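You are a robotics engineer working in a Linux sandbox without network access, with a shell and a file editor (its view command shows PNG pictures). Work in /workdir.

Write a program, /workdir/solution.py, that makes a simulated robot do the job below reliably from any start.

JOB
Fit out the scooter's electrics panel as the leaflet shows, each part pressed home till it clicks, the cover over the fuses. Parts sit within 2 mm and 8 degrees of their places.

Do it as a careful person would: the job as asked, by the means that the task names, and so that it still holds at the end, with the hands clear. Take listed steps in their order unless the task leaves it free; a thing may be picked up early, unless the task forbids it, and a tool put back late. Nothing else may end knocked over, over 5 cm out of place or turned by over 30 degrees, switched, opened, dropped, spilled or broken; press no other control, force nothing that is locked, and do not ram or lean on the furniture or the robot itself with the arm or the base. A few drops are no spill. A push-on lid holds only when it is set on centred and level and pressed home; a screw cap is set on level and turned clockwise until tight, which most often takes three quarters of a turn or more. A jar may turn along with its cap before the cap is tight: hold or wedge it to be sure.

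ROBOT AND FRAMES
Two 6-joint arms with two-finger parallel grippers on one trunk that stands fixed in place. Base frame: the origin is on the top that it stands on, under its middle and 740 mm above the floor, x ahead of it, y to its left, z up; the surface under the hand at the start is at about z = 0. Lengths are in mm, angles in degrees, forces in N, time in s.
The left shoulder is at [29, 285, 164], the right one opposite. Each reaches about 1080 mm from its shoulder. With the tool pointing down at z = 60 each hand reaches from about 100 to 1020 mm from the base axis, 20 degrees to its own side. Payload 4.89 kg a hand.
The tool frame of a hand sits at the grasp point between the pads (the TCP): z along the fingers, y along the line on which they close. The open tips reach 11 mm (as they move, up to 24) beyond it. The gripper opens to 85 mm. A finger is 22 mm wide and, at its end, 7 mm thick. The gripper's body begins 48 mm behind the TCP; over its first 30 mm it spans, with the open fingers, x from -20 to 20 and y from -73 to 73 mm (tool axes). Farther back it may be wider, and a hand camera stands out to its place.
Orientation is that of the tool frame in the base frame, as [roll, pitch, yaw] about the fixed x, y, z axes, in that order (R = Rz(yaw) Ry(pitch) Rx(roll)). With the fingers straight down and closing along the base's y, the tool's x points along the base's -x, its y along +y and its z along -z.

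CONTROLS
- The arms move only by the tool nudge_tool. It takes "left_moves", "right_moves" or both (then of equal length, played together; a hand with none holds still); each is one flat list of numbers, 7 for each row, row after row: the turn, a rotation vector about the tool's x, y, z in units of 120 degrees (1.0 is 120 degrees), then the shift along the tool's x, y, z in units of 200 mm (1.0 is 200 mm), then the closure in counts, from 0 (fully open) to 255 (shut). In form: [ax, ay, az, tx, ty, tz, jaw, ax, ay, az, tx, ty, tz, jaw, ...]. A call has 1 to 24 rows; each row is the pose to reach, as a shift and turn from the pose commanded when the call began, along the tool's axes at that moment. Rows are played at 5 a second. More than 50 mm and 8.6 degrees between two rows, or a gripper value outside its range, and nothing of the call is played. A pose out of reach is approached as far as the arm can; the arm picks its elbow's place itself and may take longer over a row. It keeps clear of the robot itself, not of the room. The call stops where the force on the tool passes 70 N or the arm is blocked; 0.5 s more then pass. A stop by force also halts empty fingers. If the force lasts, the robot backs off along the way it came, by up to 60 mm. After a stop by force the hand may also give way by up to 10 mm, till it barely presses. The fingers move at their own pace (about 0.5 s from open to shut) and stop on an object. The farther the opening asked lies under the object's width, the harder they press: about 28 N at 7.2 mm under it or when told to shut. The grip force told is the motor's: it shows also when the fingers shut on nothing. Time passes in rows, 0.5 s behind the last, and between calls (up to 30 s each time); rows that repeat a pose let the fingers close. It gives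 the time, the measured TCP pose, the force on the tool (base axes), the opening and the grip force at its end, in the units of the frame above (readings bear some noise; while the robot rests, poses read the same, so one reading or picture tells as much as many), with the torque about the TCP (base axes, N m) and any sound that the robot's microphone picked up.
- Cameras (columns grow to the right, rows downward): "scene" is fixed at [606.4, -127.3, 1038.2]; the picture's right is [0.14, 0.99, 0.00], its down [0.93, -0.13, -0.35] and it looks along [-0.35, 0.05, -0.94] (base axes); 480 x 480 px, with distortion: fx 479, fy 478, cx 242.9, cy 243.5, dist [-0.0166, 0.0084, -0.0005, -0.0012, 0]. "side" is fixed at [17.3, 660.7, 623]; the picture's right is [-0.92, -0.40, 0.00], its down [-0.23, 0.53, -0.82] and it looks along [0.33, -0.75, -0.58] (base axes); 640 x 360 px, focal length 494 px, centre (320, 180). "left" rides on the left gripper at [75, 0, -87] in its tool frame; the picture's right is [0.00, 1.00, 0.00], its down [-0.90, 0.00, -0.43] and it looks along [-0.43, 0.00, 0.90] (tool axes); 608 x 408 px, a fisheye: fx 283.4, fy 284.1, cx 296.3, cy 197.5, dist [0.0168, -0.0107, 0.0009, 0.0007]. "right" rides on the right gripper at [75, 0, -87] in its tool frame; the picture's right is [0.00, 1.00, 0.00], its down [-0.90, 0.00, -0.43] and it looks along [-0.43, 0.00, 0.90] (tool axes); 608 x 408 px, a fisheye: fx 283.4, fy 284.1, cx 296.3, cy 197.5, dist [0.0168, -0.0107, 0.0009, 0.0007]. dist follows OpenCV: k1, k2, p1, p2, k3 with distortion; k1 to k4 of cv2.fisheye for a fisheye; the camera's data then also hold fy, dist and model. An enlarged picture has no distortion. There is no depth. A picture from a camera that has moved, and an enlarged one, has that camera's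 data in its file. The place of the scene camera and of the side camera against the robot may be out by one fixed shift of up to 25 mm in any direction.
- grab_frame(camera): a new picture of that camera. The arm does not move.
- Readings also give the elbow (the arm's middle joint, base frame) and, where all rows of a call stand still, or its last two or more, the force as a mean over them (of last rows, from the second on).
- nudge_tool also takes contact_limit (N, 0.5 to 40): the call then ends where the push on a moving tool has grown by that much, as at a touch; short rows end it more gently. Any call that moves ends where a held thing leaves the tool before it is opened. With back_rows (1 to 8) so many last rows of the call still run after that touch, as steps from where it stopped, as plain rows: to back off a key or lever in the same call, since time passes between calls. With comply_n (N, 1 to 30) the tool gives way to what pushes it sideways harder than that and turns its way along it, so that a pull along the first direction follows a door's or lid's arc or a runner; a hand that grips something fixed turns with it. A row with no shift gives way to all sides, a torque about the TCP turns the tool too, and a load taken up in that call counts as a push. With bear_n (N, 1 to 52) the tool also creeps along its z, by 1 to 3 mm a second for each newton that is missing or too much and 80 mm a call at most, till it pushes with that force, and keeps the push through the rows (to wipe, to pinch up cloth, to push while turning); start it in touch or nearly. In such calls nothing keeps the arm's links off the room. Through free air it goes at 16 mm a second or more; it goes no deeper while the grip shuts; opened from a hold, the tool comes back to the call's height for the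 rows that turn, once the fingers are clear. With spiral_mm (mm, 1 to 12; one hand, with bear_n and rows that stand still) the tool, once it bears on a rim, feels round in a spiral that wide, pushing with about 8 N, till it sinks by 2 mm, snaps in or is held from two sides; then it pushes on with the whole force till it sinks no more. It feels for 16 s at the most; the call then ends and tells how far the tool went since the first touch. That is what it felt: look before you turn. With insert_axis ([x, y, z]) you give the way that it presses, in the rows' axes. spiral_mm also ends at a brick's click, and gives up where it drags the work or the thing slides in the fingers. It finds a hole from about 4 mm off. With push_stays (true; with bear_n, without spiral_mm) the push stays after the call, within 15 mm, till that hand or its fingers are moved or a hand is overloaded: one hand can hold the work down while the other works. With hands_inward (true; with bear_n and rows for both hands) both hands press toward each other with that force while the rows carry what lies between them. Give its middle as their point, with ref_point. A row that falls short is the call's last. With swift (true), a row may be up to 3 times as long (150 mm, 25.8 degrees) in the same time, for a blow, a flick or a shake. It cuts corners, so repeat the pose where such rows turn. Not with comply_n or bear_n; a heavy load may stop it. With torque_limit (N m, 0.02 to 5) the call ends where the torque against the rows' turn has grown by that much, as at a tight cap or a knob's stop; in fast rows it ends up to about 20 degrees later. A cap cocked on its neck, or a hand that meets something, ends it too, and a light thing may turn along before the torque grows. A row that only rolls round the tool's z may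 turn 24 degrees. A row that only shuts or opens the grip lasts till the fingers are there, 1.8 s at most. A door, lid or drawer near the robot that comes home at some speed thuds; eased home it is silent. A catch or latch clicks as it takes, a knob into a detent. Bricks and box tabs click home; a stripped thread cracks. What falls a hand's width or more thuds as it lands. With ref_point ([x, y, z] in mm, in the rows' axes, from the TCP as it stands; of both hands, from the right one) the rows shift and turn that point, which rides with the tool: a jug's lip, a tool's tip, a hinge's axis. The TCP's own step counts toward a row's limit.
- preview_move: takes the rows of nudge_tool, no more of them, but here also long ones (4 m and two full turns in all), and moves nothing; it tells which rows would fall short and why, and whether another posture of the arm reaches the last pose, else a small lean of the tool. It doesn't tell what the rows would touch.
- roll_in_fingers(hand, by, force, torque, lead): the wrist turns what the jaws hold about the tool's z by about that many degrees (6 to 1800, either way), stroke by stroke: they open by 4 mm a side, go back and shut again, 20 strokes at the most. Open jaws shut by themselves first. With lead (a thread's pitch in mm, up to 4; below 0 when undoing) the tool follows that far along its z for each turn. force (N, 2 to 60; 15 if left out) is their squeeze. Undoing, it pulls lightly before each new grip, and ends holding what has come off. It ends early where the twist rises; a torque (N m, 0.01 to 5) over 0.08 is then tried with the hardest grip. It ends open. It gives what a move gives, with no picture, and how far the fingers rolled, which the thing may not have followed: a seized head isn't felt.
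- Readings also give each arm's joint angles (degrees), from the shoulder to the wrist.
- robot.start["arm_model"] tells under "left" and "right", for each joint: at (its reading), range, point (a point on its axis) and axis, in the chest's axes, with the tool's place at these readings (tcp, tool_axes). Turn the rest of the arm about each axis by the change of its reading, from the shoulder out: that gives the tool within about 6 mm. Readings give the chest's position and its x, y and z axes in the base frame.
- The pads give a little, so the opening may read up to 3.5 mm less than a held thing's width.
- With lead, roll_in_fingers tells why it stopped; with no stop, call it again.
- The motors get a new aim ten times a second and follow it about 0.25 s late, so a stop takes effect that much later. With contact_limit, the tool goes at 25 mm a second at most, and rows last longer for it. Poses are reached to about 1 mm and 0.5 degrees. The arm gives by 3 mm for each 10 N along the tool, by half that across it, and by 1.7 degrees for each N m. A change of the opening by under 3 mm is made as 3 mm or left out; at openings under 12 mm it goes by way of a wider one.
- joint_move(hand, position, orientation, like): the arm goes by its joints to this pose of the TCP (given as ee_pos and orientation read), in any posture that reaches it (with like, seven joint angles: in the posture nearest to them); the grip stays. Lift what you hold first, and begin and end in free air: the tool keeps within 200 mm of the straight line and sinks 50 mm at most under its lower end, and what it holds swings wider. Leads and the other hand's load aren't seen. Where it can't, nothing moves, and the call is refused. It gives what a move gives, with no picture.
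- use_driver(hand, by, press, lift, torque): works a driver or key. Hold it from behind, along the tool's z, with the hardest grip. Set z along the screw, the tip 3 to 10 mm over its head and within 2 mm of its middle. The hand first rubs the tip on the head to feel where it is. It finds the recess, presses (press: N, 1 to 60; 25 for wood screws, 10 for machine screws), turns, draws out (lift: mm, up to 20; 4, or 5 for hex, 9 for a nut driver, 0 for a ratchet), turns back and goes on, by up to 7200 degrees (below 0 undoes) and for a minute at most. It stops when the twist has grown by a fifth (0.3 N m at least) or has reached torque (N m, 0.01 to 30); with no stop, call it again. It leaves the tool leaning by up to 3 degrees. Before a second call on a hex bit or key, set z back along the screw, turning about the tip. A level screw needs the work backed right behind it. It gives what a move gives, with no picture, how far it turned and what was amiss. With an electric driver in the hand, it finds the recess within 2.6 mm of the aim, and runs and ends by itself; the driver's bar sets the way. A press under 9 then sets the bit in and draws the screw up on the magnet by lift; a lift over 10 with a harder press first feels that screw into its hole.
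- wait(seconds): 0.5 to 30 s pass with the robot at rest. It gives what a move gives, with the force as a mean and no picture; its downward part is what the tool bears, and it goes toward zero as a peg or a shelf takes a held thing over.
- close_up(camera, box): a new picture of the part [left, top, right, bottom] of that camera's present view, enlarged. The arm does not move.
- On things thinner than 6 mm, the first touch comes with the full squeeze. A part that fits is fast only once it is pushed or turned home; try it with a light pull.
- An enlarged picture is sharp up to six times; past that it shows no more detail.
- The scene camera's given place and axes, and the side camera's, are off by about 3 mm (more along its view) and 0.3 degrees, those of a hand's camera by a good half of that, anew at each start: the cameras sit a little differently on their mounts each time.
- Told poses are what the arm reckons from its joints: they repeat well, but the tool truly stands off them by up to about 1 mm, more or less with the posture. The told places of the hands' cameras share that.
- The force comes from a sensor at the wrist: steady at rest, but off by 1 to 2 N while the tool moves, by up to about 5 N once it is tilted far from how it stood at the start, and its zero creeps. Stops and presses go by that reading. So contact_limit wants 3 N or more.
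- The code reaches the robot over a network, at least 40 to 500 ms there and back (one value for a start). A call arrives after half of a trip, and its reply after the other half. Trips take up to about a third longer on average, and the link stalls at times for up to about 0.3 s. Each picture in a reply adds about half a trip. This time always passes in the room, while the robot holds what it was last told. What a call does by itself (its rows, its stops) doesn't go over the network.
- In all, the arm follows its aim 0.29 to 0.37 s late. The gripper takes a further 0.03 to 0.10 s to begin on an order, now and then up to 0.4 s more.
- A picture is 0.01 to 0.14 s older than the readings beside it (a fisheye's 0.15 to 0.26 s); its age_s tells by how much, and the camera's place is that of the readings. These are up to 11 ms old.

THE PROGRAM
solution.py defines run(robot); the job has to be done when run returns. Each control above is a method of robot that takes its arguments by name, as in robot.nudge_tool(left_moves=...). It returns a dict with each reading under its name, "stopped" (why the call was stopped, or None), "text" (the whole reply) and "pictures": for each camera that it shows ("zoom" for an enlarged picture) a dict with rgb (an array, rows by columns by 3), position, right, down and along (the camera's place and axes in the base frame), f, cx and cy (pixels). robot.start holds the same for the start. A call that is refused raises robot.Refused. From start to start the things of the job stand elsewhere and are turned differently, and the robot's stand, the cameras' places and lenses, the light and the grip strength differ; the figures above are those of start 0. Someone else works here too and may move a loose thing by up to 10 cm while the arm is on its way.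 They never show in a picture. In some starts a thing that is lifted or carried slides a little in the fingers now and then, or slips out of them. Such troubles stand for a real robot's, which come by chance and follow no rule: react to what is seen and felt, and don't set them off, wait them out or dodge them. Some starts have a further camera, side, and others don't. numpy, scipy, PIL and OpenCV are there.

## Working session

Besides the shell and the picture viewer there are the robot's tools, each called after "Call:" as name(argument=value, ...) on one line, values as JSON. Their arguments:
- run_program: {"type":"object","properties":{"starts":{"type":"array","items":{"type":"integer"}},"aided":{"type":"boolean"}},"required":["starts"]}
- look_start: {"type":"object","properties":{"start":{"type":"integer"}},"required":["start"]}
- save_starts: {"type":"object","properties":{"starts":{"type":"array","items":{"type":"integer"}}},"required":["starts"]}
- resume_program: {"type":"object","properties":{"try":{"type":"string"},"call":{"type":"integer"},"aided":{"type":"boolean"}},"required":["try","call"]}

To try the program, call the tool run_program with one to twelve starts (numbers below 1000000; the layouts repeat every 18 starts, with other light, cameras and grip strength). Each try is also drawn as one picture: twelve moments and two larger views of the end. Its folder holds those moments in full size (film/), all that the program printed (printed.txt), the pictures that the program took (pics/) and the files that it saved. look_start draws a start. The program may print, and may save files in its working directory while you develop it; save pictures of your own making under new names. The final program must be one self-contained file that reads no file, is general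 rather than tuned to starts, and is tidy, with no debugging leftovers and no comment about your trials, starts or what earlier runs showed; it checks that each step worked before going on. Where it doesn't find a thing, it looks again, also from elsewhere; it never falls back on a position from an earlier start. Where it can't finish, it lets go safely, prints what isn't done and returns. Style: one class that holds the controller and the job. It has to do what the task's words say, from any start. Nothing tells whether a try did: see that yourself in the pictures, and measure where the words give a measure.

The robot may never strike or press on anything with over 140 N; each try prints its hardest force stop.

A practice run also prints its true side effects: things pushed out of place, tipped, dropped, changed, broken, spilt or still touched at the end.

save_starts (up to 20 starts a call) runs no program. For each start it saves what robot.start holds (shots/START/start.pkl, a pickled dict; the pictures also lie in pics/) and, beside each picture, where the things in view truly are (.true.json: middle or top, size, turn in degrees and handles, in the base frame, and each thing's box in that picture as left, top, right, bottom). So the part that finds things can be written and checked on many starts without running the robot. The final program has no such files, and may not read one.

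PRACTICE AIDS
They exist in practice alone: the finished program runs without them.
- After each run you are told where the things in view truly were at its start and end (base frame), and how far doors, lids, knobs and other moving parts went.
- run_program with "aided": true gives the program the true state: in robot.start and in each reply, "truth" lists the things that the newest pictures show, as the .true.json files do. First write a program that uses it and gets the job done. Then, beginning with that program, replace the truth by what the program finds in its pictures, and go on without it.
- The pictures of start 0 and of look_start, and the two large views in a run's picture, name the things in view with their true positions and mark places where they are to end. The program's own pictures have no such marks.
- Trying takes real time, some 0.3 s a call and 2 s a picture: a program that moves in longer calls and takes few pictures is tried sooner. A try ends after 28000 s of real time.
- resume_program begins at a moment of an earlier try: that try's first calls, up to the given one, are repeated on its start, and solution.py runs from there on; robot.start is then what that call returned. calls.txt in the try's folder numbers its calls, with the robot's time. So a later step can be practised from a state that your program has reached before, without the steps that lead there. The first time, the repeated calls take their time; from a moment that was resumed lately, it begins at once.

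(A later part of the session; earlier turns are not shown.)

```bash
cd /workdir; cat src/e_grasp.py src/f_job.py
```

```text
# ---------------------------------------------------------------- ways to grip, to look and to move

ROW = (44.0, 7.4)
HOVER, SEAT_HOVER = 45.0, 32.0
REGRIP_COST, DEAD_END_COST, SHUNNED_COST = 2.0, 15.0, 6.0
# Where a part is offered to its socket, one try after the other: along the pads, across them, and a turn for cans.
TRIES = [(0, 0, 0), (0, 0, 4), (0, 0, -4), (1.4, 0, 0), (-1.4, 0, 0), (0, 1.2, 0), (0, -1.2, 0), (0, 0, 8), (0, 0, -8),
         (2.8, 0, 0), (-2.8, 0, 0), (1.4, 1.2, 0), (-1.4, -1.2, 0), (1.4, -1.2, 0), (-1.4, 1.2, 0), (4.2, 0, 0),
         (-4.2, 0, 0)]
OTHER = {"left": "right", "right": "left"}
PARK = {hand: shift(310, side * 300, 470) @ DOWN for hand, side in SIDE.items()}


@functools.cache
def grasps_of(name):
    """The ways to grip a part: the tool's pose in the part's frame, the width between the pads, and a cost."""
    part = PARTS[name]
    body, (bottom, top) = part.solids[0], bounds(part.solids)
    low, thin = body.centre - body.half, part.kind == "fuse"
    corners, inset = np.array(list(itertools.product(*zip(low, top)))), 0.7 if thin else 2.0
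    pad = np.float32([(-11, 0), (11, 0), (11, -PAD_LENGTH), (-11, -PAD_LENGTH)])
    grasps = []
    for closing, angle in itertools.product(range(2 if thin else 3), range(0, 360, 15)):
        width, y = (top - bottom)[closing], np.eye(3)[closing]
        z = apply(spin(y * angle), np.eye(3)[closing - 1])
        x = np.cross(y, z)
        # The tips go past the middle, but stop short of the faces on which the part may rest.
        tip, overhang = (low + top) / 2 + 12 * z, PAD_WIDTH / 2 * np.abs(x)
        tip = np.where(z < -0.45, np.maximum(tip, low + inset + overhang - [0, 0, 0.2 * thin]), tip)
        tip = np.where(z > 0.45, np.minimum(tip, top - inset - overhang), tip)
        tip[closing] = (bottom + top)[closing] / 2
        if thin:
            offsets = [(np.array([0, 0, up]), abs(up) / 16) for up in (0, 4, -4, 8, -8)]
        else:
            offsets = [(side * max(8.0, 0.7 * body.half @ np.abs(x)) * x, 1.2 * abs(side)) for side in (0, 1, -1)]
        for offset, extra in offsets + [(-9 * z, 0)]:
            tips = pose_of(np.array([x, y, z]).T, tip + offset)
            face = cv2.convexHull(np.float32(apply(inverse(tips), corners)[:, ::2]))
            area = cv2.intersectConvexConvex(face, pad)[0]
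            if width < 62 and area > (11.5 if thin else 130) and face[..., 1].min() > -46:
                cost = 1.2 * max(0, 1 - area / (40 if thin else 400)) + extra + 0.8 * (closing == 2)
                grasps += [Record(pose=tips @ turn("z", flip) @ shift(z=-tip_reach(width)), width=width, cost=cost)
                           for flip in (0, 180)]
    return sorted(grasps, key=lambda grasp: grasp.cost)


def from_above(tool, width):
    """Tells whether the hand comes from above, with pads that stay over the table when they shut on `width`."""
    tips = itertools.product((-PAD_WIDTH / 2, PAD_WIDTH / 2), (-width / 2, width / 2), [tip_reach(width)])
    return tool[2, 2] < -0.45 and apply(tool, list(tips))[:, 2].min() > 0.2


def overreach(hand, point):
    """The cost of working on the other hand's side."""
    return (max(0, -SIDE[hand] * point[1]) / 150) ** 2


def ways_of(part):
    """The turns that leave a part's shape as it is."""
    return [turn("z", 360 * k / part.ways) for k in range(part.ways)]


def seats_of(part):
    return [shift(*part.seat, PANEL_TOP) @ way for way in ways_of(part)]


def levelled(part, pose):
    """The frame in which a part is gripped: for a can on its side, the one with its y axis up."""
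    if part.solids[0].round and abs(pose[2, 2]) < 0.5:
        return pose @ turn("z", bearing(pose[2]) - 90)
    return pose


def camera_pose(eye, yaw, tilt):
    """The tool's pose that puts its camera at `eye`."""
    return shift(*eye) @ turn("z", yaw) @ turn("y", tilt) @ DOWN @ shift(*-CAMERA)


STATIONS = [(hand, camera_pose((360, side * y, 420), -90 * side, tilt))
            for hand, side in SIDE.items() for y, tilt in ((340, 26), (130, 10))]


def joint_path(arm, start, end):
    """(joints, tool pose) at steps that are short enough for one row each."""
    count = 1
    while True:
        steps = [(joints, arm_frames(arm, joints)[3]) for joints in np.linspace(start, end, count + 1)]
        worst = max(np.max(np.divide(apart(a[1], b[1]), ROW)) for a, b in zip(steps, steps[1:]))
        if worst <= 1:
            return steps[1:]
        count = max(count + 1, int(count * worst))


def posture_holds(arm, joints):
    """Tells whether the arm, sent to the tool pose of these joint angles, takes these very angles."""
    taken = arm_joints(arm, arm_frames(arm, joints)[3], spare=1.0)
    return taken is not None and np.abs(taken - joints).max() < 0.1 and abs(joints[4] - 90) < 78


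def stopovers(arm, first, last, strays):
    """Joint angles at which a way may bend: back from and above its ends, and at `strays` places near the direct way."""
    poses = [shift(z=up) @ arm_frames(arm, end)[3] @ shift(z=-back)
             for end in (first, last) for back in (0, 90) for up in (0, 40, 80, 140, 220, 320) if back or up]
    stops = [joints for joints in (arm_joints(arm, pose) for pose in poses) if joints is not None]
    chance = np.random.default_rng(strays)
    for share in np.clip(chance.uniform(-0.3, 1.3, strays), 0, 1):
        stops.append(first + share * (last - first) + chance.normal(0, 25, 6) * chance.uniform(0.2, 1))
    return [joints for joints in stops if posture_holds(arm, joints)]


def shortest_way(stops, passable, patience=400):
    """The shortest chain of stops from the first to the second, or None. Only the legs that it needs are tried."""
    lengths = np.linalg.norm((stops[:, None] - stops) * [1, 1, 1, 0.6, 0.6, 0.4], axis=2) + 8
    passable = functools.cache(passable)
    for _ in range(patience):
        before, chain = dijkstra(lengths, indices=1, return_predecessors=True)[1], [0]
        while chain[-1] != 1:
            if before[chain[-1]] < 0:
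                return None
            chain.append(before[chain[-1]])
        barred = next((leg for leg in itertools.pairwise(chain) if not passable(*leg)), None)
        if barred is None:
            return stops[chain]
        lengths[barred] = lengths[barred[::-1]] = np.inf
    return None


class Setback(Exception):
    """A step has not worked."""


class Lost(Setback):
    """A part is nowhere to be seen."""


class PanelJob:
    """The controller and the job."""

    def __init__(self, robot):
        self.robot, self.now = robot, dict(robot.start)
        self.arms = {hand: arm_of(robot.start, hand) for hand in SIDE}
        self.lenses = {hand: view_of(robot.start["pictures"][hand]) for hand in SIDE}
        self.jaws = dict.fromkeys(SIDE, OPEN)
        self.mounts = {hand: np.zeros(3) for hand in SIDE}
        self.table_tones, self.eyes, self.leads, self.shunned, self.regripped = {}, [], {}, [], []
        self.panel = self.block = self.edges = self.hold = None
        self.tall_things = [(shift(500, 0, 130), np.array([380.0, 900, 130]), 0.0)]
        self.loose, self.fitted = {}, {}

    # ------------------------------------------------------------ moving

    def call(self, control, **arguments):
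        try:
            reply = getattr(self.robot, control)(**arguments)
        except self.robot.Refused as refusal:
            raise Setback(f"{control} was refused: {refusal}") from None
        self.now.update(reply)
        return reply

    def tool(self, hand):
        rotation = Rotation.from_euler("xyz", self.now[hand + "_orientation"], degrees=True)
        return pose_of(rotation.as_matrix(), self.now[hand + "_ee_pos"])

    def joints(self, hand):
        return np.delete(np.array(self.now[hand + "_joint angles"], float), 2)

    def opening(self, hand):
        return float(np.clip(self.now[hand + "_opening"], 0, OPEN))

    def upward_force(self, hand):
        return self.now[hand + "_wrist_force"][2]

    def play(self, hand, poses, **options):
        """One call's rows. A part that has left the fingers meanwhile is given up as lost."""
        back, counts = inverse(self.tool(hand)), np.clip((85.7 - self.jaws[hand]) / 0.3387, 0, 255)
        rows = [(*rotation_vector(back @ pose) / 120, *(back @ pose)[:3, 3] / 200, counts) for pose in poses]
        reply = self.call("nudge_tool", **{hand + "_moves": np.ravel(rows).tolist()}, **options)
        if self.hold and self.hold.hand == hand and self.opening(hand) < 3:
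            self.leads[self.hold.name], self.hold = self.tool(hand)[:3, 3] * [1, 1, 0], None
            raise Setback("it has left the fingers")
        return reply

    def follow(self, hand, poses, **options):
        poses = [*poses, poses[-1]]
        while poses:
            here = self.tool(hand)
            rows = list(itertools.takewhile(lambda pose: apart(here, pose)[1] < 150, poses[:24]))
            stopped, poses = self.play(hand, rows, **options)["stopped"], poses[len(rows):]
            if np.greater(apart(self.tool(hand), rows[-1]), (2.5 if stopped else 12, 6)).any():
                self.play(hand, [self.tool(hand)] * 3)
                self.shunned.append((hand, rows[-1]))
                raise Setback(f"the {hand} arm did not get through")

    def glide(self, hand, goal, **options):
        """Moves the tool in a straight line."""
        here = self.tool(hand)
        count = int(np.max(np.divide(apart(here, goal), ROW))) + 1
        self.follow(hand, [between(here, goal, (k + 1) / count) for k in range(count)], **options)

    def settle(self, hand, goal, **options):
        """Moves the tool in a straight line and takes out what error remains."""
        self.glide(hand, goal, **options)
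        for _ in range(2):
            if not self.now["stopped"] and np.greater(apart(self.tool(hand), goal), (0.35, 0.3)).any():
                self.glide(hand, goal, **options)

    def rise(self, hand, height):
        self.glide(hand, shift(z=height) @ self.tool(hand))

    def set_jaws(self, hand, opening):
        self.jaws[hand] = opening
        self.play(hand, [self.tool(hand)] * 3)

    def travel(self, hand, goal):
        """Takes a hand to a pose on a clear way, with the other hand parked."""
        other = OTHER[hand]
        if apart(self.tool(other), PARK[other])[0] > 20:
            self.follow(other, self.route(other, PARK[other]))
        if np.greater(apart(self.tool(hand), goal), (2, 1)).any():
            self.follow(hand, self.route(hand, goal))

    # ------------------------------------------------------------ keeping clear

    def whereabouts(self):
        return {**{name: found.pose for name, found in self.loose.items()},
                **{name: self.panel @ seat for name, seat in self.fitted.items()}}

    def flat_things(self, without=None):
        """Obstacles for the panel, the fuse block and the parts."""
        if self.panel is None:
            return []
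        things = grown(placed(self.panel, PANEL_BULK), 1.0) + placed(self.panel, SOCKETS)
        if self.block is not None:
            things += grown(placed(self.block, BLOCK), 1.5)
        for name, pose in self.whereabouts().items():
            if name != without:
                things += grown(placed(pose, hull_of(PARTS[name])), 1.5)
        return things

    def room(self, without=None, travelling=False):
        """For each hand, what it has to keep clear of; the table comes first."""
        things = TABLE + self.flat_things(without) + grown(self.tall_things, 8) + grown(POST, 4)
        if travelling:
            things += grown(TABLE, 28)
        if self.edges:
            ahead, left, right = np.add(self.edges, 500)
            things += [(pose, np.full(3, 500.0), 0.0)
                       for pose in (shift(ahead, 0, 400), shift(400, left, 400), shift(400, -right, 400))]
        room = {}
        for hand, arm in self.arms.items():
            joints = self.joints(hand) if travelling else arm_joints(arm, PARK[hand])
            room[OTHER[hand]] = stacked(things + grown(trunk_obstacles(arm, joints) + limb_obstacles(arm, joints), 20))
        return room

    def gaps(self, hand, joints, tool, fingers, room):
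        """The gaps to each obstacle from the fingers, and from the hand and the arm."""
        arm, hand_body = self.arms[hand], hand_balls(tool, 2 * fingers[-3].centre[1])
        own = stacked(grown(trunk_obstacles(arm, joints), 25))
        wide = [ball_gaps(np.vstack([hand_body, arm_balls(arm, joints)]), room[hand]).min(axis=1),
                ball_gaps(hand_body, own).min(axis=1), box_gaps(tool, fingers, own)]
        return box_gaps(tool, fingers, room[hand]), np.concatenate(wide)

    def crowding(self, hand, tool, fingers, room):
        """The cost of a tool pose; endless where it is out of reach or meets something."""
        joints = arm_joints(self.arms[hand], tool, spare=7.0)
        if joints is None:
            return np.inf
        fine, wide = self.gaps(hand, joints, tool, fingers, room)
        if min(fine.min(), wide.min()) < 0:
            return np.inf
        return (np.maximum(1 - fine[1:] / 4, 0) ** 2).sum() + 1.5 * max(1 - wide.min() / 15, 0) ** 2

    def route(self, hand, goal):
        """The tool poses on a short way to a goal that keeps the hand and what it holds clear."""
        arm, start, fingers = self.arms[hand], self.tool(hand), finger_solids(max(self.opening(hand), self.jaws[hand]))
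        hold = self.hold if self.hold and self.hold.hand == hand else None
        room = self.room(travelling=True)

        def margins(joints, tool):
            carried = [box_gaps(tool @ hold.pose, hull_of(PARTS[hold.name]), room[hand])] if hold else []
            return np.concatenate([*self.gaps(hand, joints, tool, fingers, room), *carried])

        first, last = self.joints(hand), arm_joints(arm, goal, spare=1.0)
        for strays, spare in ((0, 14), (120, 14), (121, 6), (250, 2)) * (last is not None):
            least = np.minimum(np.minimum(margins(first, start), margins(last, goal)) - 1.5, spare)
            stops = np.array([first, last] + [joints for joints in stopovers(arm, first, last, strays)
                                              if (margins(joints, arm_frames(arm, joints)[3]) >= least).all()])

            def passable(a, b):
                steps = joint_path(arm, stops[a], stops[b])
                return all((margins(*step) >= least).all() for step in steps[::-3] + steps)

            way = shortest_way(stops, passable)
            if way is not None:
                legs = [joint_path(arm, a, b) for a, b in itertools.pairwise(way)]
                return [tool for leg in legs for _, tool in leg + leg[-1:]][:-2] + [goal]
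        self.shunned.append((hand, goal))
        raise Setback("there is no clear way")

    # ------------------------------------------------------------ planning grips

    def dislike(self, hand, tool):
        """The cost that a pose has from the failures at it or above it."""
        return SHUNNED_COST * sum(side == hand and np.linalg.norm(pose[:2, 3] - tool[:2, 3]) < 25
                                  and apart(pose, tool)[1] < 12 for side, pose in self.shunned)

    def access(self, hand, tool, width, room):
        """The cost of bringing the fingers straight down to a pose and away, and how much wider they may open."""
        if not from_above(tool, width):
            return np.inf, 0
        best = np.inf, 0
        for slack, extra in ((13, 0.0), (7, 0.6)):
            cost = extra + 0.7 * (np.degrees(np.arccos(min(1.0, -tool[2, 2]))) / 60) ** 2
            for height, weight in ((0, 1.0), (20, 0.3), (HOVER + 5, 0.3)):
                if cost < best[0]:
                    cost += weight * self.crowding(hand, shift(z=height) @ tool, finger_sweep(width, slack), room)
            best = min(best, (cost, slack))
        return best[0] + self.dislike(hand, tool), best[1]

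    def pick_option(self, name, hand, grasp, pose, room):
        """What it costs to take a part that lies at `pose` in one way; it should be in view of the hand's camera."""
        tool = levelled(PARTS[name], pose) @ grasp.pose
        cost, slack = self.access(hand, tool, grasp.width, room)
        if cost < np.inf:
            eye, middle = apply(shift(z=HOVER) @ tool, CAMERA), middle_of(PARTS[name], pose)
            sight = np.column_stack([np.linspace(middle, eye, 30), np.zeros(30)])
            cost += 3.0 * (ball_gaps(sight, room[hand]).min() < -1) + overreach(hand, middle)
        return Record(hand=hand, grasp=grasp, tool=tool, held=inverse(tool) @ pose, slack=slack, cost=cost + grasp.cost)

    def pick_options(self, name, pose, room):
        options = [self.pick_option(name, hand, grasp, pose, room) for hand in SIDE for grasp in grasps_of(name)]
        return sorted((option for option in options if option.cost < np.inf), key=lambda option: option.cost)

    def seat_option(self, name, hand, held, width, room):
        """The best way to seat a part that has the pose `held` in the tool's frame."""
        options = [(self.access(hand, shift(z=0.6) @ self.panel @ seat @ inverse(held), width, room), seat)
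                   for seat in seats_of(PARTS[name])]
        (cost, slack), seat = min(options, key=lambda option: option[0])
        return Record(pose=seat, slack=slack, cost=cost)

    def free_spots(self, name, near, room):
        """Some open places on the table, not far from a point."""
        points = np.array([(x, y, 25, 0) for x in range(200, 600, 25) for y in range(-450, 451, 25)], float)
        space = np.min([ball_gaps(points, stack)[1:].min(axis=0) for stack in room.values()], axis=0)
        space -= np.linalg.norm(PARTS[name].solids[0].half[:2])
        merit = np.minimum(space, 70) - 0.08 * np.linalg.norm(points[:, :2] - near[:2], axis=1)
        merit[space < 22], spots = -np.inf, []
        while len(spots) < 7 and merit.max() > -np.inf:
            spots.append(points[merit.argmax(), :2])
            merit[np.linalg.norm(points[:, :2] - spots[-1], axis=1) < 70] = -np.inf
        return spots

    def good_rests(self, name, near, room):
        """(cost, pose) of places on the table; the best are those from which a part can go straight to its seat."""
        seatable = [(self.seat_option(name, hand, inverse(grasp.pose), grasp.width, room).cost, hand, grasp)
                    for hand in SIDE for grasp in grasps_of(name) if grasp.pose[2, 2] < -0.45 and grasp.cost < 1.15]
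        seatable.sort(key=lambda option: option[0] + option[2].cost)
        spots, rests = self.free_spots(name, near, room), []
        for stance in stances(PARTS[name]):
            usable = [(cost, hand, grasp) for cost, hand, grasp in seatable
                      if cost < np.inf and from_above(stance.pose @ grasp.pose, grasp.width)][:6]
            for spot, yaw in itertools.product(spots, range(0, 360, 30)):
                pose = shift(*spot) @ turn("z", yaw) @ stance.pose
                cost = min([DEAD_END_COST] + [cost + self.pick_option(name, hand, grasp, pose, room).cost
                                              for cost, hand, grasp in usable])
                rests.append((cost + max(0, stance.tallness - 1) ** 1.5 + np.linalg.norm(spot - near[:2]) / 400, pose))
        return sorted(rests, key=lambda rest: rest[0])

    def rest_option(self, name, hand, held, width, rests, room):
        """The best way to lay a held part down for a new grip."""
        part, best = PARTS[name], Record(cost=np.inf)
        level = turn("z", -bearing(held[int(abs(held[1, 2]) < 0.7)]) * part.solids[0].round)
        for (outlook, rest), way in itertools.product(rests, ways_of(part)):
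            if outlook < best.cost:
                cost, slack = self.access(hand, shift(z=0.5) @ rest @ way @ level @ inverse(held), width, room)
                if cost + outlook < best.cost:
                    best = Record(pose=rest @ way @ level, slack=slack, cost=cost + outlook)
        return best

    def plan_pick(self, name):
        """The best way to take a part: one that seats it at once, or else one that lays it down better."""
        pose, room = self.loose[name].pose, self.room(name)
        options, best, least = self.pick_options(name, pose, room), None, np.inf
        for option in options:
            if option.cost < least:
                cost = option.cost + self.seat_option(name, option.hand, option.held, option.grasp.width, room).cost
                if cost < least:
                    best, least, option.direct = option, cost, True
        regrip = REGRIP_COST * (1 + self.regripped.count(name))
        if options and least > options[0].cost + regrip + 2:
            rests = self.good_rests(name, pose[:3, 3], room)
            for option in options[:30]:
                if rests and option.cost + rests[0][0] + regrip < least:
                    rest = self.rest_option(name, option.hand, option.held, option.grasp.width, rests, room)
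                    if option.cost + rest.cost + regrip < least:
                        best, least, option.direct = option, option.cost + rest.cost + regrip, False
        if best:
            best.total = least
        return best

    def plan_drag(self, name):
        """A hand, a pose with its shut finger tips on top of a part, and a way along which to draw it into the open."""
        part, pose, room, options = PARTS[name], self.loose[name].pose, self.room(name), []
        top = np.array([*middle_of(part, pose)[:2], bounds(part.solids, pose)[1][2]])

        def gaps(way):
            return np.min([box_gaps(shift(*way) @ pose, hull_of(part), stack)[1:] for stack in room.values()], axis=0)

        def outlook(way):
            picks = self.pick_options(name, shift(*way) @ pose, room)
            return min([DEAD_END_COST] + [pick.cost for pick in picks]) - min(gaps(way).min(), 40) / 8

        ways = [(outlook(way), way) for way in (length * turn("z", angle)[:3, 0] for angle in range(0, 360, 30) for length in (50, 90))
                if all((gaps(share * way) >= np.minimum(gaps(0 * way), 3) - 1).all() for share in (0.1, 0.25, 0.5, 0.75, 1))]
        for hand, yaw, tilt in itertools.product(SIDE, range(0, 360, 20), (0, -25, 25, -50, 50)):
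            tool = (shift(*top) @ turn("z", yaw) @ turn("y", tilt) @ DOWN
                    @ shift(np.sign(tilt) * PAD_WIDTH / 2, 0, -tip_reach(0)))
            cost = abs(tilt) / 40 + self.dislike(hand, tool)
            cost += sum(self.crowding(hand, shift(z=z) @ tool, finger_sweep(0, 0), room) for z in (0, HOVER))
            if cost < np.inf:
                options += [(cost + merit + self.crowding(hand, shift(*way) @ tool, finger_sweep(0, 0), room), hand, tool, way)
                            for merit, way in ways]
        cost, *plan = min(options, key=lambda option: option[0], default=[np.inf])
        return plan if cost < np.inf else None
```

```bash
cd /workdir; cat src/g_look.py src/h_work.py
```

```text
    # ------------------------------------------------------------ looking

    def view(self, hand, picture):
        view, tool = view_of(picture), self.tool(hand)
        view.pose[:3, 3] -= tool[:3, :3] @ self.mounts[hand]
        view.blinds = hand_blinds(tool, self.opening(hand))
        return view

    def look(self, hand):
        return self.view(hand, self.call("grab_frame", camera=hand)["pictures"][hand])

    def zoom(self, hand, point, radius):
        lens = self.lenses[hand]
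        lens.pose = self.tool(hand) @ MOUNT
        size, half = np.array(lens.rgb.shape[1::-1]), min(max(51.0, radius * scale_at(lens, point)), 200.0)
        middle = np.clip(project(lens, point), half, size - half)
        frame = [*map(float, middle - half), *map(float, middle + half)]
        return self.view(hand, self.call("close_up", camera=hand, box=frame)["pictures"]["zoom"])

    def calibrate(self, hand):
        """Finds from the open pads how far the hand's camera sits off its told place."""
        tool, pads = self.tool(hand), [pad_lines(self.opening(hand))]
        view = self.zoom(hand, tool[:3, 3], 62)
        view.blinds, starts = [], itertools.product((-2.5, 0, 2.5), (-1, 1), (-2.5, 0, 2.5))
        best = max((fit([view], pads, tool @ shift(*start), [3, 3, 3, 0, 0, 0], tool, reach=2) for start in starts),
                   key=lambda found: found.score)
        if best.score > 0.6:
            self.mounts[hand] += (inverse(tool) @ best.pose)[:3, 3]

    def bulk(self, hand):
        """What stands between a hand's camera and the table, besides its own fingers."""
        things = POST + limb_obstacles(self.arms[OTHER[hand]], self.joints(OTHER[hand]))
        return things + [piece for side, arm in self.arms.items() for piece in trunk_obstacles(arm, self.joints(side))]

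    def table_chart(self, hand, view):
        chart = chart_of(view, grown(self.bulk(hand), 2))
        chart.seen &= chart.steep
        chart.table = self.table_tones[hand] if hand in self.table_tones else table_tone(chart)
        return chart

    def survey(self):
        """Finds the panel, the leaflet, the fuse block and the table's edges, and then the parts."""
        for hand in SIDE:
            self.rise(hand, max(350 - self.tool(hand)[2, 3], 0))
        views, charts = [], []
        for aside in (0, -70, 70):
            for hand, station in STATIONS:
                self.travel(hand, shift(aside) @ station)
                if not self.mounts[hand].any():
                    self.calibrate(hand)
                views.append(self.look(hand))
                charts.append(self.table_chart(hand, views[-1]))
                self.table_tones[hand] = charts[-1].table
            guesses = faces(charts, "grey", shift(z=PANEL_TOP), 2 * PANEL[0].half[:2],
                            pose_grid(range(200, 560, 15), range(-300, 301, 15), range(-90, 90, 12)))
            panel = fixture(views, PANEL, itertools.islice(guesses, 2), (0, 180))
            if panel.score > 0.4:
                break
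        else:
            raise Setback("the panel is not to be seen")
        self.panel = panel.pose
        for chart in charts:
            chart.seen &= ~shadow(chart, placed(self.panel, PANEL_BULK), 2)
        leaflet = next(faces(charts, "white", SHEET_LEAN @ shift(z=100) @ turn("y", 90), (200, 420),
                             pose_grid(range(380, 760, 12), range(-360, 361, 15), range(-30, 31, 10))))
        sheet = fixture(views, [SHEET], [leaflet @ SHEET_LEAN])
        self.tall_things = leaflet_obstacles(sheet.pose @ inverse(SHEET_LEAN) if sheet.score > 0.4 else leaflet)
        for chart in charts:
            chart.seen &= ~shadow(chart, self.tall_things, 6)
        self.edges = table_edges(charts)
        guesses = faces(charts, "brown", shift(z=5), 2 * BLOCK[0].half[:2],
                        pose_grid(range(140, 600, 12), range(-500, 501, 20), range(-90, 90, 15)))
        blocks = [fixture(views, BLOCK, [guess]) for guess in itertools.islice(guesses, 4)]
        self.block = blocks[np.argmax([block.score - 0.03 * rank for rank, block in enumerate(blocks)])].pose
        for hand, station in reversed(STATIONS):
            if len(self.loose) < len(PARTS):
                self.travel(hand, station)
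                self.scan(hand)

    def examine(self, hand, point, radius, without):
        """An enlarged view of a place and its chart; the known things, but for one part, are marked in both."""
        view = self.zoom(hand, point, radius)
        chart = chart_of(view, self.tall_things, footprint(view.pose[:3, 3], point), (radius + 50,) * 2, 1.0)
        others = [thing for thing in self.flat_things(without) + self.bulk(hand)
                  if np.linalg.norm(thing[0][:2, 3] - point[:2]) < radius + 100 + np.linalg.norm(thing[1]) + thing[2]]
        chart.table, chart.known = self.table_tones[hand], shadow(chart, others, 2)
        view.blinds += grown(others, -3) + self.tall_things
        return view, chart

    def scan(self, hand):
        """Looks for parts where none is known to lie, and forgets those that have gone."""
        chart = self.table_chart(hand, self.look(hand))
        self.eyes.append(chart.eye)
        x, y, (ahead, left, right) = chart.points[..., 0], chart.points[..., 1], np.subtract(self.edges, 10)
        chart.seen &= (x > 20) & (x < ahead) & (y < left) & (-y < right) & ~shadow(chart, self.tall_things, 6)
        for name, found in list(self.loose.items()):
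            place = shadow(chart, placed(found.pose, PARTS[name].solids[:1]))
            if place.any() and colour_mask(chart, "table")[place].mean() > 0.9:
                self.leads[name] = self.loose.pop(name).pose[:3, 3]
        for name, part in PARTS.items():
            names = [other for other in family_of(name) if other not in self.fitted]
            if names[:1] == [name]:
                colour = part.solids[0].colour
                mask, sizes = colour_mask(chart, colour), (6, 90) if colour in HUES else (10, 200)
                for _ in range(2 * len(names) + 1):
                    for point, radius in blobs(chart, mask & ~shadow(chart, self.flat_things(), 3), *sizes)[:1]:
                        if not self.identify(hand, names, point, radius):
                            mask &= np.linalg.norm(chart.points - point, axis=2) > radius + 2

    def identify(self, hand, names, point, radius):
        """Notes the part, out of some, that lies at a patch of the table. Tells whether there is one."""
        view, chart = self.examine(hand, point, min(radius, 75) + 22, None)
        sightings = {name: recognise(view, chart, PARTS[name], point,
                                     np.clip(radius + 6 - np.sort(PARTS[name].solids[0].half)[1], 9, 36)) for name in names}
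        name = max(sightings, key=lambda name: sightings[name].score)
        found = sightings[name]
        if found.score < 0.5 or found.share < 0.6:
            if found.score > 0.3 and name not in self.loose:
                self.leads.setdefault(name, point)
            return False
        if name in self.loose and self.loose[name].score > found.score:
            return False
        found.pose, found.sure = by_lettering(view, PARTS[name], found.pose), found.score > 0.8 and "fuse" == PARTS[name].kind
        self.loose[name] = found
        return True

    def viewpoint(self, point, distance, sights=((0, 0, -1),)):
        """A hand and a pose with a clear view of a point along one of `sights`, best from where none has looked yet."""
        room, options = self.room(), []
        for hand, yaw, tilt in itertools.product(SIDE, range(0, 360, 30), (-35, -10, 5, 20, 35)):
            sight = apply(turn("z", yaw) @ turn("y", tilt) @ DOWN, unit([-0.15, 0, 1]))
            eye = point - distance * sight
            tool = camera_pose(eye, yaw, tilt)
            cost = self.crowding(hand, tool, finger_sweep(OPEN, 0), room) + self.dislike(hand, tool)
            if cost < np.inf and not hidden(point[None] + [0, 0, 8], eye, self.tall_things + POST + self.trunks(hand, tool))[0]:
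                cost += (np.abs(arm_joints(self.arms[hand], tool) - self.joints(hand)).max() / 200
                         + 4 * np.linalg.norm(np.subtract(sights, sight), axis=1).min() + overreach(hand, point))
                options.append((cost + sum(np.linalg.norm(eye - old) < 30 for old in self.eyes), hand, tool))
        return min(options, key=lambda option: option[0])[1:] if options else None

    def trunks(self, hand, tool):
        """The bases and upper arms of both sides while one hand is at a pose."""
        return [piece for side, arm in self.arms.items()
                for piece in trunk_obstacles(arm, arm_joints(arm, tool if side == hand else PARK[side]))]

    def lookouts(self, name):
        """Yields the places from which to look for a part, the likeliest first."""
        for place in [*STATIONS, *itertools.product((180, 480), (0, -280, 280, -480, 480))]:
            if name in self.leads:
                yield self.viewpoint(self.leads.pop(name), 290)
            yield place if place[0] in SIDE else self.viewpoint(np.array([*place, 0.0]), 330)

    def go_and_look(self, hand, pose):
        self.jaws[hand] = OPEN
        self.travel(hand, pose)
        if self.opening(hand) < OPEN - 5:
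            self.set_jaws(hand, OPEN)

    def find(self, name):
        for lookout in filter(None, self.lookouts(name)):
            with contextlib.suppress(Setback):
                self.go_and_look(*lookout)
                self.scan(lookout[0])
            if name in self.loose:
                return
        raise Lost("it is not to be seen")

    def inspect(self, name):
        """Makes sure from close by which way round a part lies: from straight above, or at a slant for the cover."""
        part, pose = PARTS[name], self.loose[name].pose
        middle, sights = middle_of(part, pose), [(0, 0, -1)]
        if part.kind == "cover":
            sights = [apply(turn("z", bearing(pose[:3, 1])) @ turn("x", tilt), sights[0]) for tilt in (-27, 27)]
        lookout = self.viewpoint(middle, 200, sights)
        if lookout:
            self.go_and_look(*lookout)
            self.eyes.append(apply(lookout[1], CAMERA))
            del self.loose[name]
            rivals = [other for other in family_of(name) if other not in self.fitted]
            self.identify(lookout[0], rivals, middle, part.solids[0].half.max() + 10)
            if name not in self.loose:
                self.leads[name] = middle
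                raise Setback("it is not where it was")
        self.loose[name].sure = True

    def track(self, hand, name):
        """Measures, from just above it, where a part lies now."""
        part, known = PARTS[name], self.loose[name].pose
        middle = middle_of(part, known)
        view, chart = self.examine(hand, middle, np.linalg.norm(part.solids[0].half) + 22, name)
        guesses = sweep([view], part.solids, [about(middle, turn("z", yaw)) @ known for yaw in (0, -4, 4)], 7, 0.8)
        found = max((rested(view, chart, part, pose) for pose in [known, *guesses]),
                    key=lambda result: result.score + result.edges)
        if found.score < 0.5 and found.edges < 0.5:
            self.leads[name] = self.loose.pop(name).pose[:3, 3]
            raise Setback("it is not where it was")
        leaning = fit([view], part.solids, found.pose, [2, 2, 2, 8, 8, 3], reach=1.5)
        if leaning.score > found.edges + 0.1 and np.linalg.norm(leaning.pose[2, :3] - found.pose[2, :3]) > 0.07:
            sight = middle - view.pose[:3, 3]
            found.pose = shift(*sight * -bounds(part.solids, leaning.pose)[0][2] / sight[2]) @ leaning.pose
        found.pose, found.sure = by_lettering(view, part, found.pose), True
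        self.loose[name] = found

    def measure_hold(self):
        """Finds how the held part sits in the fingers. A shift along the line of sight hardly shows."""
        hold, tool = self.hold, self.tool(self.hold.hand)
        part, pose = PARTS[hold.name], tool @ hold.pose
        middle, across = middle_of(part, pose), tool[:3, 1]
        view = self.zoom(hold.hand, middle, np.linalg.norm(part.solids[0].half) + 16)
        aside, results = unit(np.cross(across, middle - view.pose[:3, 3])), []
        axes = pose_of(np.array([aside, across, np.cross(aside, across)]).T)
        starts = [(slide, pitch, 0) for slide in (0, -4, 4, -8, 8, -12, -16) for pitch in (0, -10, 10)]
        for slide, pitch, roll in starts + [(0, 0, roll) for roll in (-15, -10, -5, 5, 10, 15)] * part.solids[0].round:
            start = shift(*slide * aside) @ about(middle, spin(pitch * across)) @ pose @ turn("z", roll)
            found = fit([view], part.solids, start, [2, 1, 0.25, 0.3, 1.5, 0.3], axes)
            if part.solids[0].round:
                found = fit([view], part.solids, found.pose, [0, 0, 0, 0, 0, 5], found.pose, reach=1.5)
            results.append((found.score - 0.1 * bool(slide) - 0.012 * abs(pitch) - 0.008 * abs(roll), found))
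        found = max(results, key=lambda result: result[0])[1]
        if found.score > 0.45:
            hold.pose = inverse(tool) @ by_lettering(view, part, found.pose)
        return found

    def measure_panel(self):
        """The panel's pose as the holding hand sees it, which is truest for the arm's posture of the moment."""
        part, pose = PARTS[self.hold.name], self.tool(self.hold.hand) @ self.hold.pose
        view = self.zoom(self.hold.hand, middle_of(part, pose) - [0, 0, 15], 75)
        blinds = placed(pose, part.solids) + [thing for name, seat in self.fitted.items()
                                              for thing in placed(self.panel @ seat, hull_of(PARTS[name]))]
        found = max((fit([view], PANEL, shift(x, y) @ self.panel, [3, 3, 0.7, 0, 0, 0.6], blinds=blinds)
                     for x, y in ((0, 0), (-2, -2), (-2, 2), (2, -2), (2, 2))), key=lambda found: found.score)
        return found.pose if found.score > 0.3 else self.panel

    def seen_in_seat(self, hand, name):
        """Tells whether a part that has been let go shows in its seat."""
        part, pose = PARTS[name], self.panel @ self.fitted[name]
        view, _ = self.examine(hand, middle_of(part, pose), np.linalg.norm(part.solids[0].half) + 16, name)
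        found = fit([view], hull_of(part)[:1] if part.kind == "fuse" else part.solids, pose, [2, 2, 1, 0, 0, 2])
        return found.share < 0.3 or found.score > 0.2

    # ------------------------------------------------------------ handling

    def approach(self, name):
        """Brings open fingers over a part. Gives the way to take it, or None where there is none."""
        for _ in range(4):
            plan = self.plan_pick(name)
            if plan is None:
                return None
            self.jaws[plan.hand] = plan.grasp.width + plan.slack
            self.travel(plan.hand, shift(z=HOVER) @ plan.tool)
            self.track(plan.hand, name)
            fresh = self.pick_option(name, plan.hand, plan.grasp, self.loose[name].pose, self.room(name))
            if fresh.cost < plan.cost + 3 and np.less(apart(fresh.tool, plan.tool), 15).all():
                fresh.direct = plan.direct
                return fresh
        raise Setback("it lies otherwise than it seemed")

    def pick(self, name, plan):
        hand, width = plan.hand, plan.grasp.width
        self.jaws[hand] = width + plan.slack
        self.glide(hand, shift(z=HOVER - 5) @ plan.tool)
        self.loose[name].sure = False
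        self.glide(hand, shift(z=5) @ plan.tool, contact_limit=7)
        self.settle(hand, plan.tool, contact_limit=7)
        self.set_jaws(hand, 0)
        self.leads[name] = self.loose.pop(name).pose[:3, 3]
        if not -4 < self.opening(hand) - width < 2:
            self.shunned.append((hand, plan.tool))
            self.set_jaws(hand, width + plan.slack)
            raise Setback("the fingers did not shut on it")
        missed = (inverse(self.tool(hand)) @ plan.tool)[:3, 3] * [1, 0, 1]
        self.hold = Record(name=name, hand=hand, pose=shift(*missed) @ plan.held, width=width, direct=plan.direct,
                           origin=Record(pose=plan.tool @ plan.held, slack=plan.slack))
        self.rise(hand, HOVER)
        self.measure_hold()

    def drag(self, name):
        """Draws a part that the fingers cannot get round into the open."""
        plan = self.plan_drag(name)
        if plan is None:
            raise Lost("the fingers cannot get at it")
        hand, tool, way = plan
        self.jaws[hand] = 0
        self.travel(hand, shift(z=HOVER) @ tool)
        self.glide(hand, shift(z=8) @ tool, contact_limit=7)
        self.shunned.append((hand, tool))
        self.leads[name] = self.loose.pop(name).pose[:3, 3] + way
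        self.play(hand, [shift(z=height) @ tool for height in range(6, -4, -1)], contact_limit=4)
        here = shift(z=-2) @ self.tool(hand)
        self.play(hand, [shift(*share * way) @ here for share in (0, *np.linspace(0, 1, 12))])
        self.rise(hand, HOVER)

    def let_go(self, slack):
        hand, self.hold = self.hold.hand, None
        self.set_jaws(hand, self.opening(hand) + slack)
        self.rise(hand, HOVER)

    def lay_down(self):
        """Lays the held part where the next grip can seat it, or else where it was."""
        hold, room, part = self.hold, self.room(), PARTS[self.hold.name]
        rests = self.good_rests(hold.name, self.tool(hold.hand)[:3, 3], room)
        rest = self.rest_option(hold.name, hold.hand, hold.pose, hold.width, rests, room)
        rest = rest if rest.cost < np.inf else hold.origin
        self.travel(hold.hand, shift(z=HOVER) @ rest.pose @ inverse(hold.pose))
        sure = self.measure_hold().score > 0.6 and part.kind == "fuse" and abs(rest.pose[2, 2]) < 0.5
        goal = rest.pose @ inverse(hold.pose)
        self.glide(hold.hand, shift(z=28) @ goal)
        self.play(hold.hand, [shift(z=z) @ goal for z in (23, 18, 13, 8, 5, *np.arange(3, -16, -1.2))], contact_limit=5)
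        self.loose[hold.name] = Record(pose=rest.pose, score=0.5, sure=sure)
        self.regripped.append(hold.name)
        self.shunned.append((hold.hand, goal))
        self.let_go(rest.slack)

    def press(self, hand, goal):
        """Pushes down to a pose and past it till something clicks, and eases off again. Tells whether it clicked."""
        free, force = np.array(self.now[hand + "_wrist_force"]), np.zeros(3)
        for step in (self.tool(hand)[2, 3] - goal[2, 3] - 5, 4.5, *[3] * 6):
            here, way = self.tool(hand), np.array([*np.clip(0.2 * force[:2], -1, 1), -step])
            reply = self.play(hand, [shift(*share * way) @ here for share in (0.34, 0.67, 1, 1)])
            force, height = self.now[hand + "_wrist_force"] - free, self.tool(hand)[2, 3] - goal[2, 3]
            clicked = "snap" in reply["text"] or "click" in reply["text"]
            if clicked or reply["stopped"] or height < -3 or force[2] > np.interp(height, (3.5, 6.5), (36, 13)):
                break
        self.play(hand, [shift(*0.15 * force[:2], max(force[2] - 2, 0) / 3.5) @ self.tool(hand)] * 2)
        return clicked

    def insert(self, seat):
        """Plugs the held part in; where it does not go in, tries beside that place."""
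        hold, hand, part = self.hold, self.hold.hand, PARTS[self.hold.name]
        goal = self.panel @ seat.pose @ inverse(hold.pose)
        self.travel(hand, shift(z=SEAT_HOVER) @ goal)
        hold.direct = False
        for along, across, twist in TRIES:
            if twist and not part.solids[0].round:
                continue
            doubtful = self.measure_hold().score < 0.45 and any((along, across, twist))
            if doubtful or abs(self.opening(hand) - hold.width) > 4:
                raise Setback("it has shifted in the fingers")
            place = self.measure_panel() @ seat.pose
            aside = apply(turn("z", bearing(self.tool(hand)[:3, 1])), [across, along, 0])
            goal = shift(*aside) @ place @ turn("z", twist) @ inverse(hold.pose)
            self.settle(hand, shift(z=SOCKET_DEPTH + 4) @ goal, contact_limit=7)
            if self.press(hand, goal):
                self.fitted[hold.name] = seat.pose
                self.let_go(seat.slack)
                if not self.seen_in_seat(hand, hold.name):
                    self.leads[hold.name] = (self.panel @ self.fitted.pop(hold.name))[:3, 3]
                    raise Setback("it has not stayed in its seat")
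                return
            self.rise(hand, 10)
            self.glide(hand, shift(z=SEAT_HOVER) @ goal)
        self.shunned.append((hand, goal))
        raise Setback("it does not click home")

    def recover(self):
        """Lifts a hand that has got stuck low down."""
        for hand in SIDE:
            if self.tool(hand)[2, 3] < 75:
                with contextlib.suppress(Setback):
                    self.rise(hand, 35)

    # ------------------------------------------------------------ the job

    def advance(self, name):
        """Takes the next step with a part."""
        hold = self.hold
        if hold:
            seat = self.seat_option(hold.name, hold.hand, hold.pose, hold.width, self.room())
            if hold.name == name and hold.direct and seat.cost < np.inf:
                self.insert(seat)
            else:
                self.lay_down()
        elif name not in self.loose:
            self.find(name)
        elif not self.loose[name].sure:
            self.inspect(name)
        elif plan := self.approach(name):
            self.pick(name, plan)
        else:
            self.drag(name)

    def fit_part(self, name):
        standstills = 0
        for _ in range(30):
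            began = self.now["t"]
            try:
                self.advance(name)
            except Setback as setback:
                print(f"{name}: {setback}")
                self.recover()
                standstills += self.now["t"] == began
                if isinstance(setback, Lost) or standstills > 4:
                    return
            if name in self.fitted:
                return

    def stand_down(self):
        """Puts away what is still held and takes both hands clear."""
        for _ in range(4):
            try:
                if self.hold:
                    self.lay_down()
                for hand in SIDE:
                    self.travel(hand, PARK[hand])
                return
            except Setback:
                self.recover()

    def run(self):
        try:
            self.survey()
        except Setback as setback:
            print(f"Nothing is done: {setback}.")
            return
        for name in [*PARTS] * 2:
            fuses_missing = any(part.kind == "fuse" and other not in self.fitted for other, part in PARTS.items())
            if name not in self.fitted and not (PARTS[name].kind == "cover" and fuses_missing):
                self.fit_part(name)
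        self.stand_down()
        for name in PARTS:
            if name not in self.fitted:
                print(f"Not done: the {name} is not fitted.")


def run(robot):
    PanelJob(robot).run()
```

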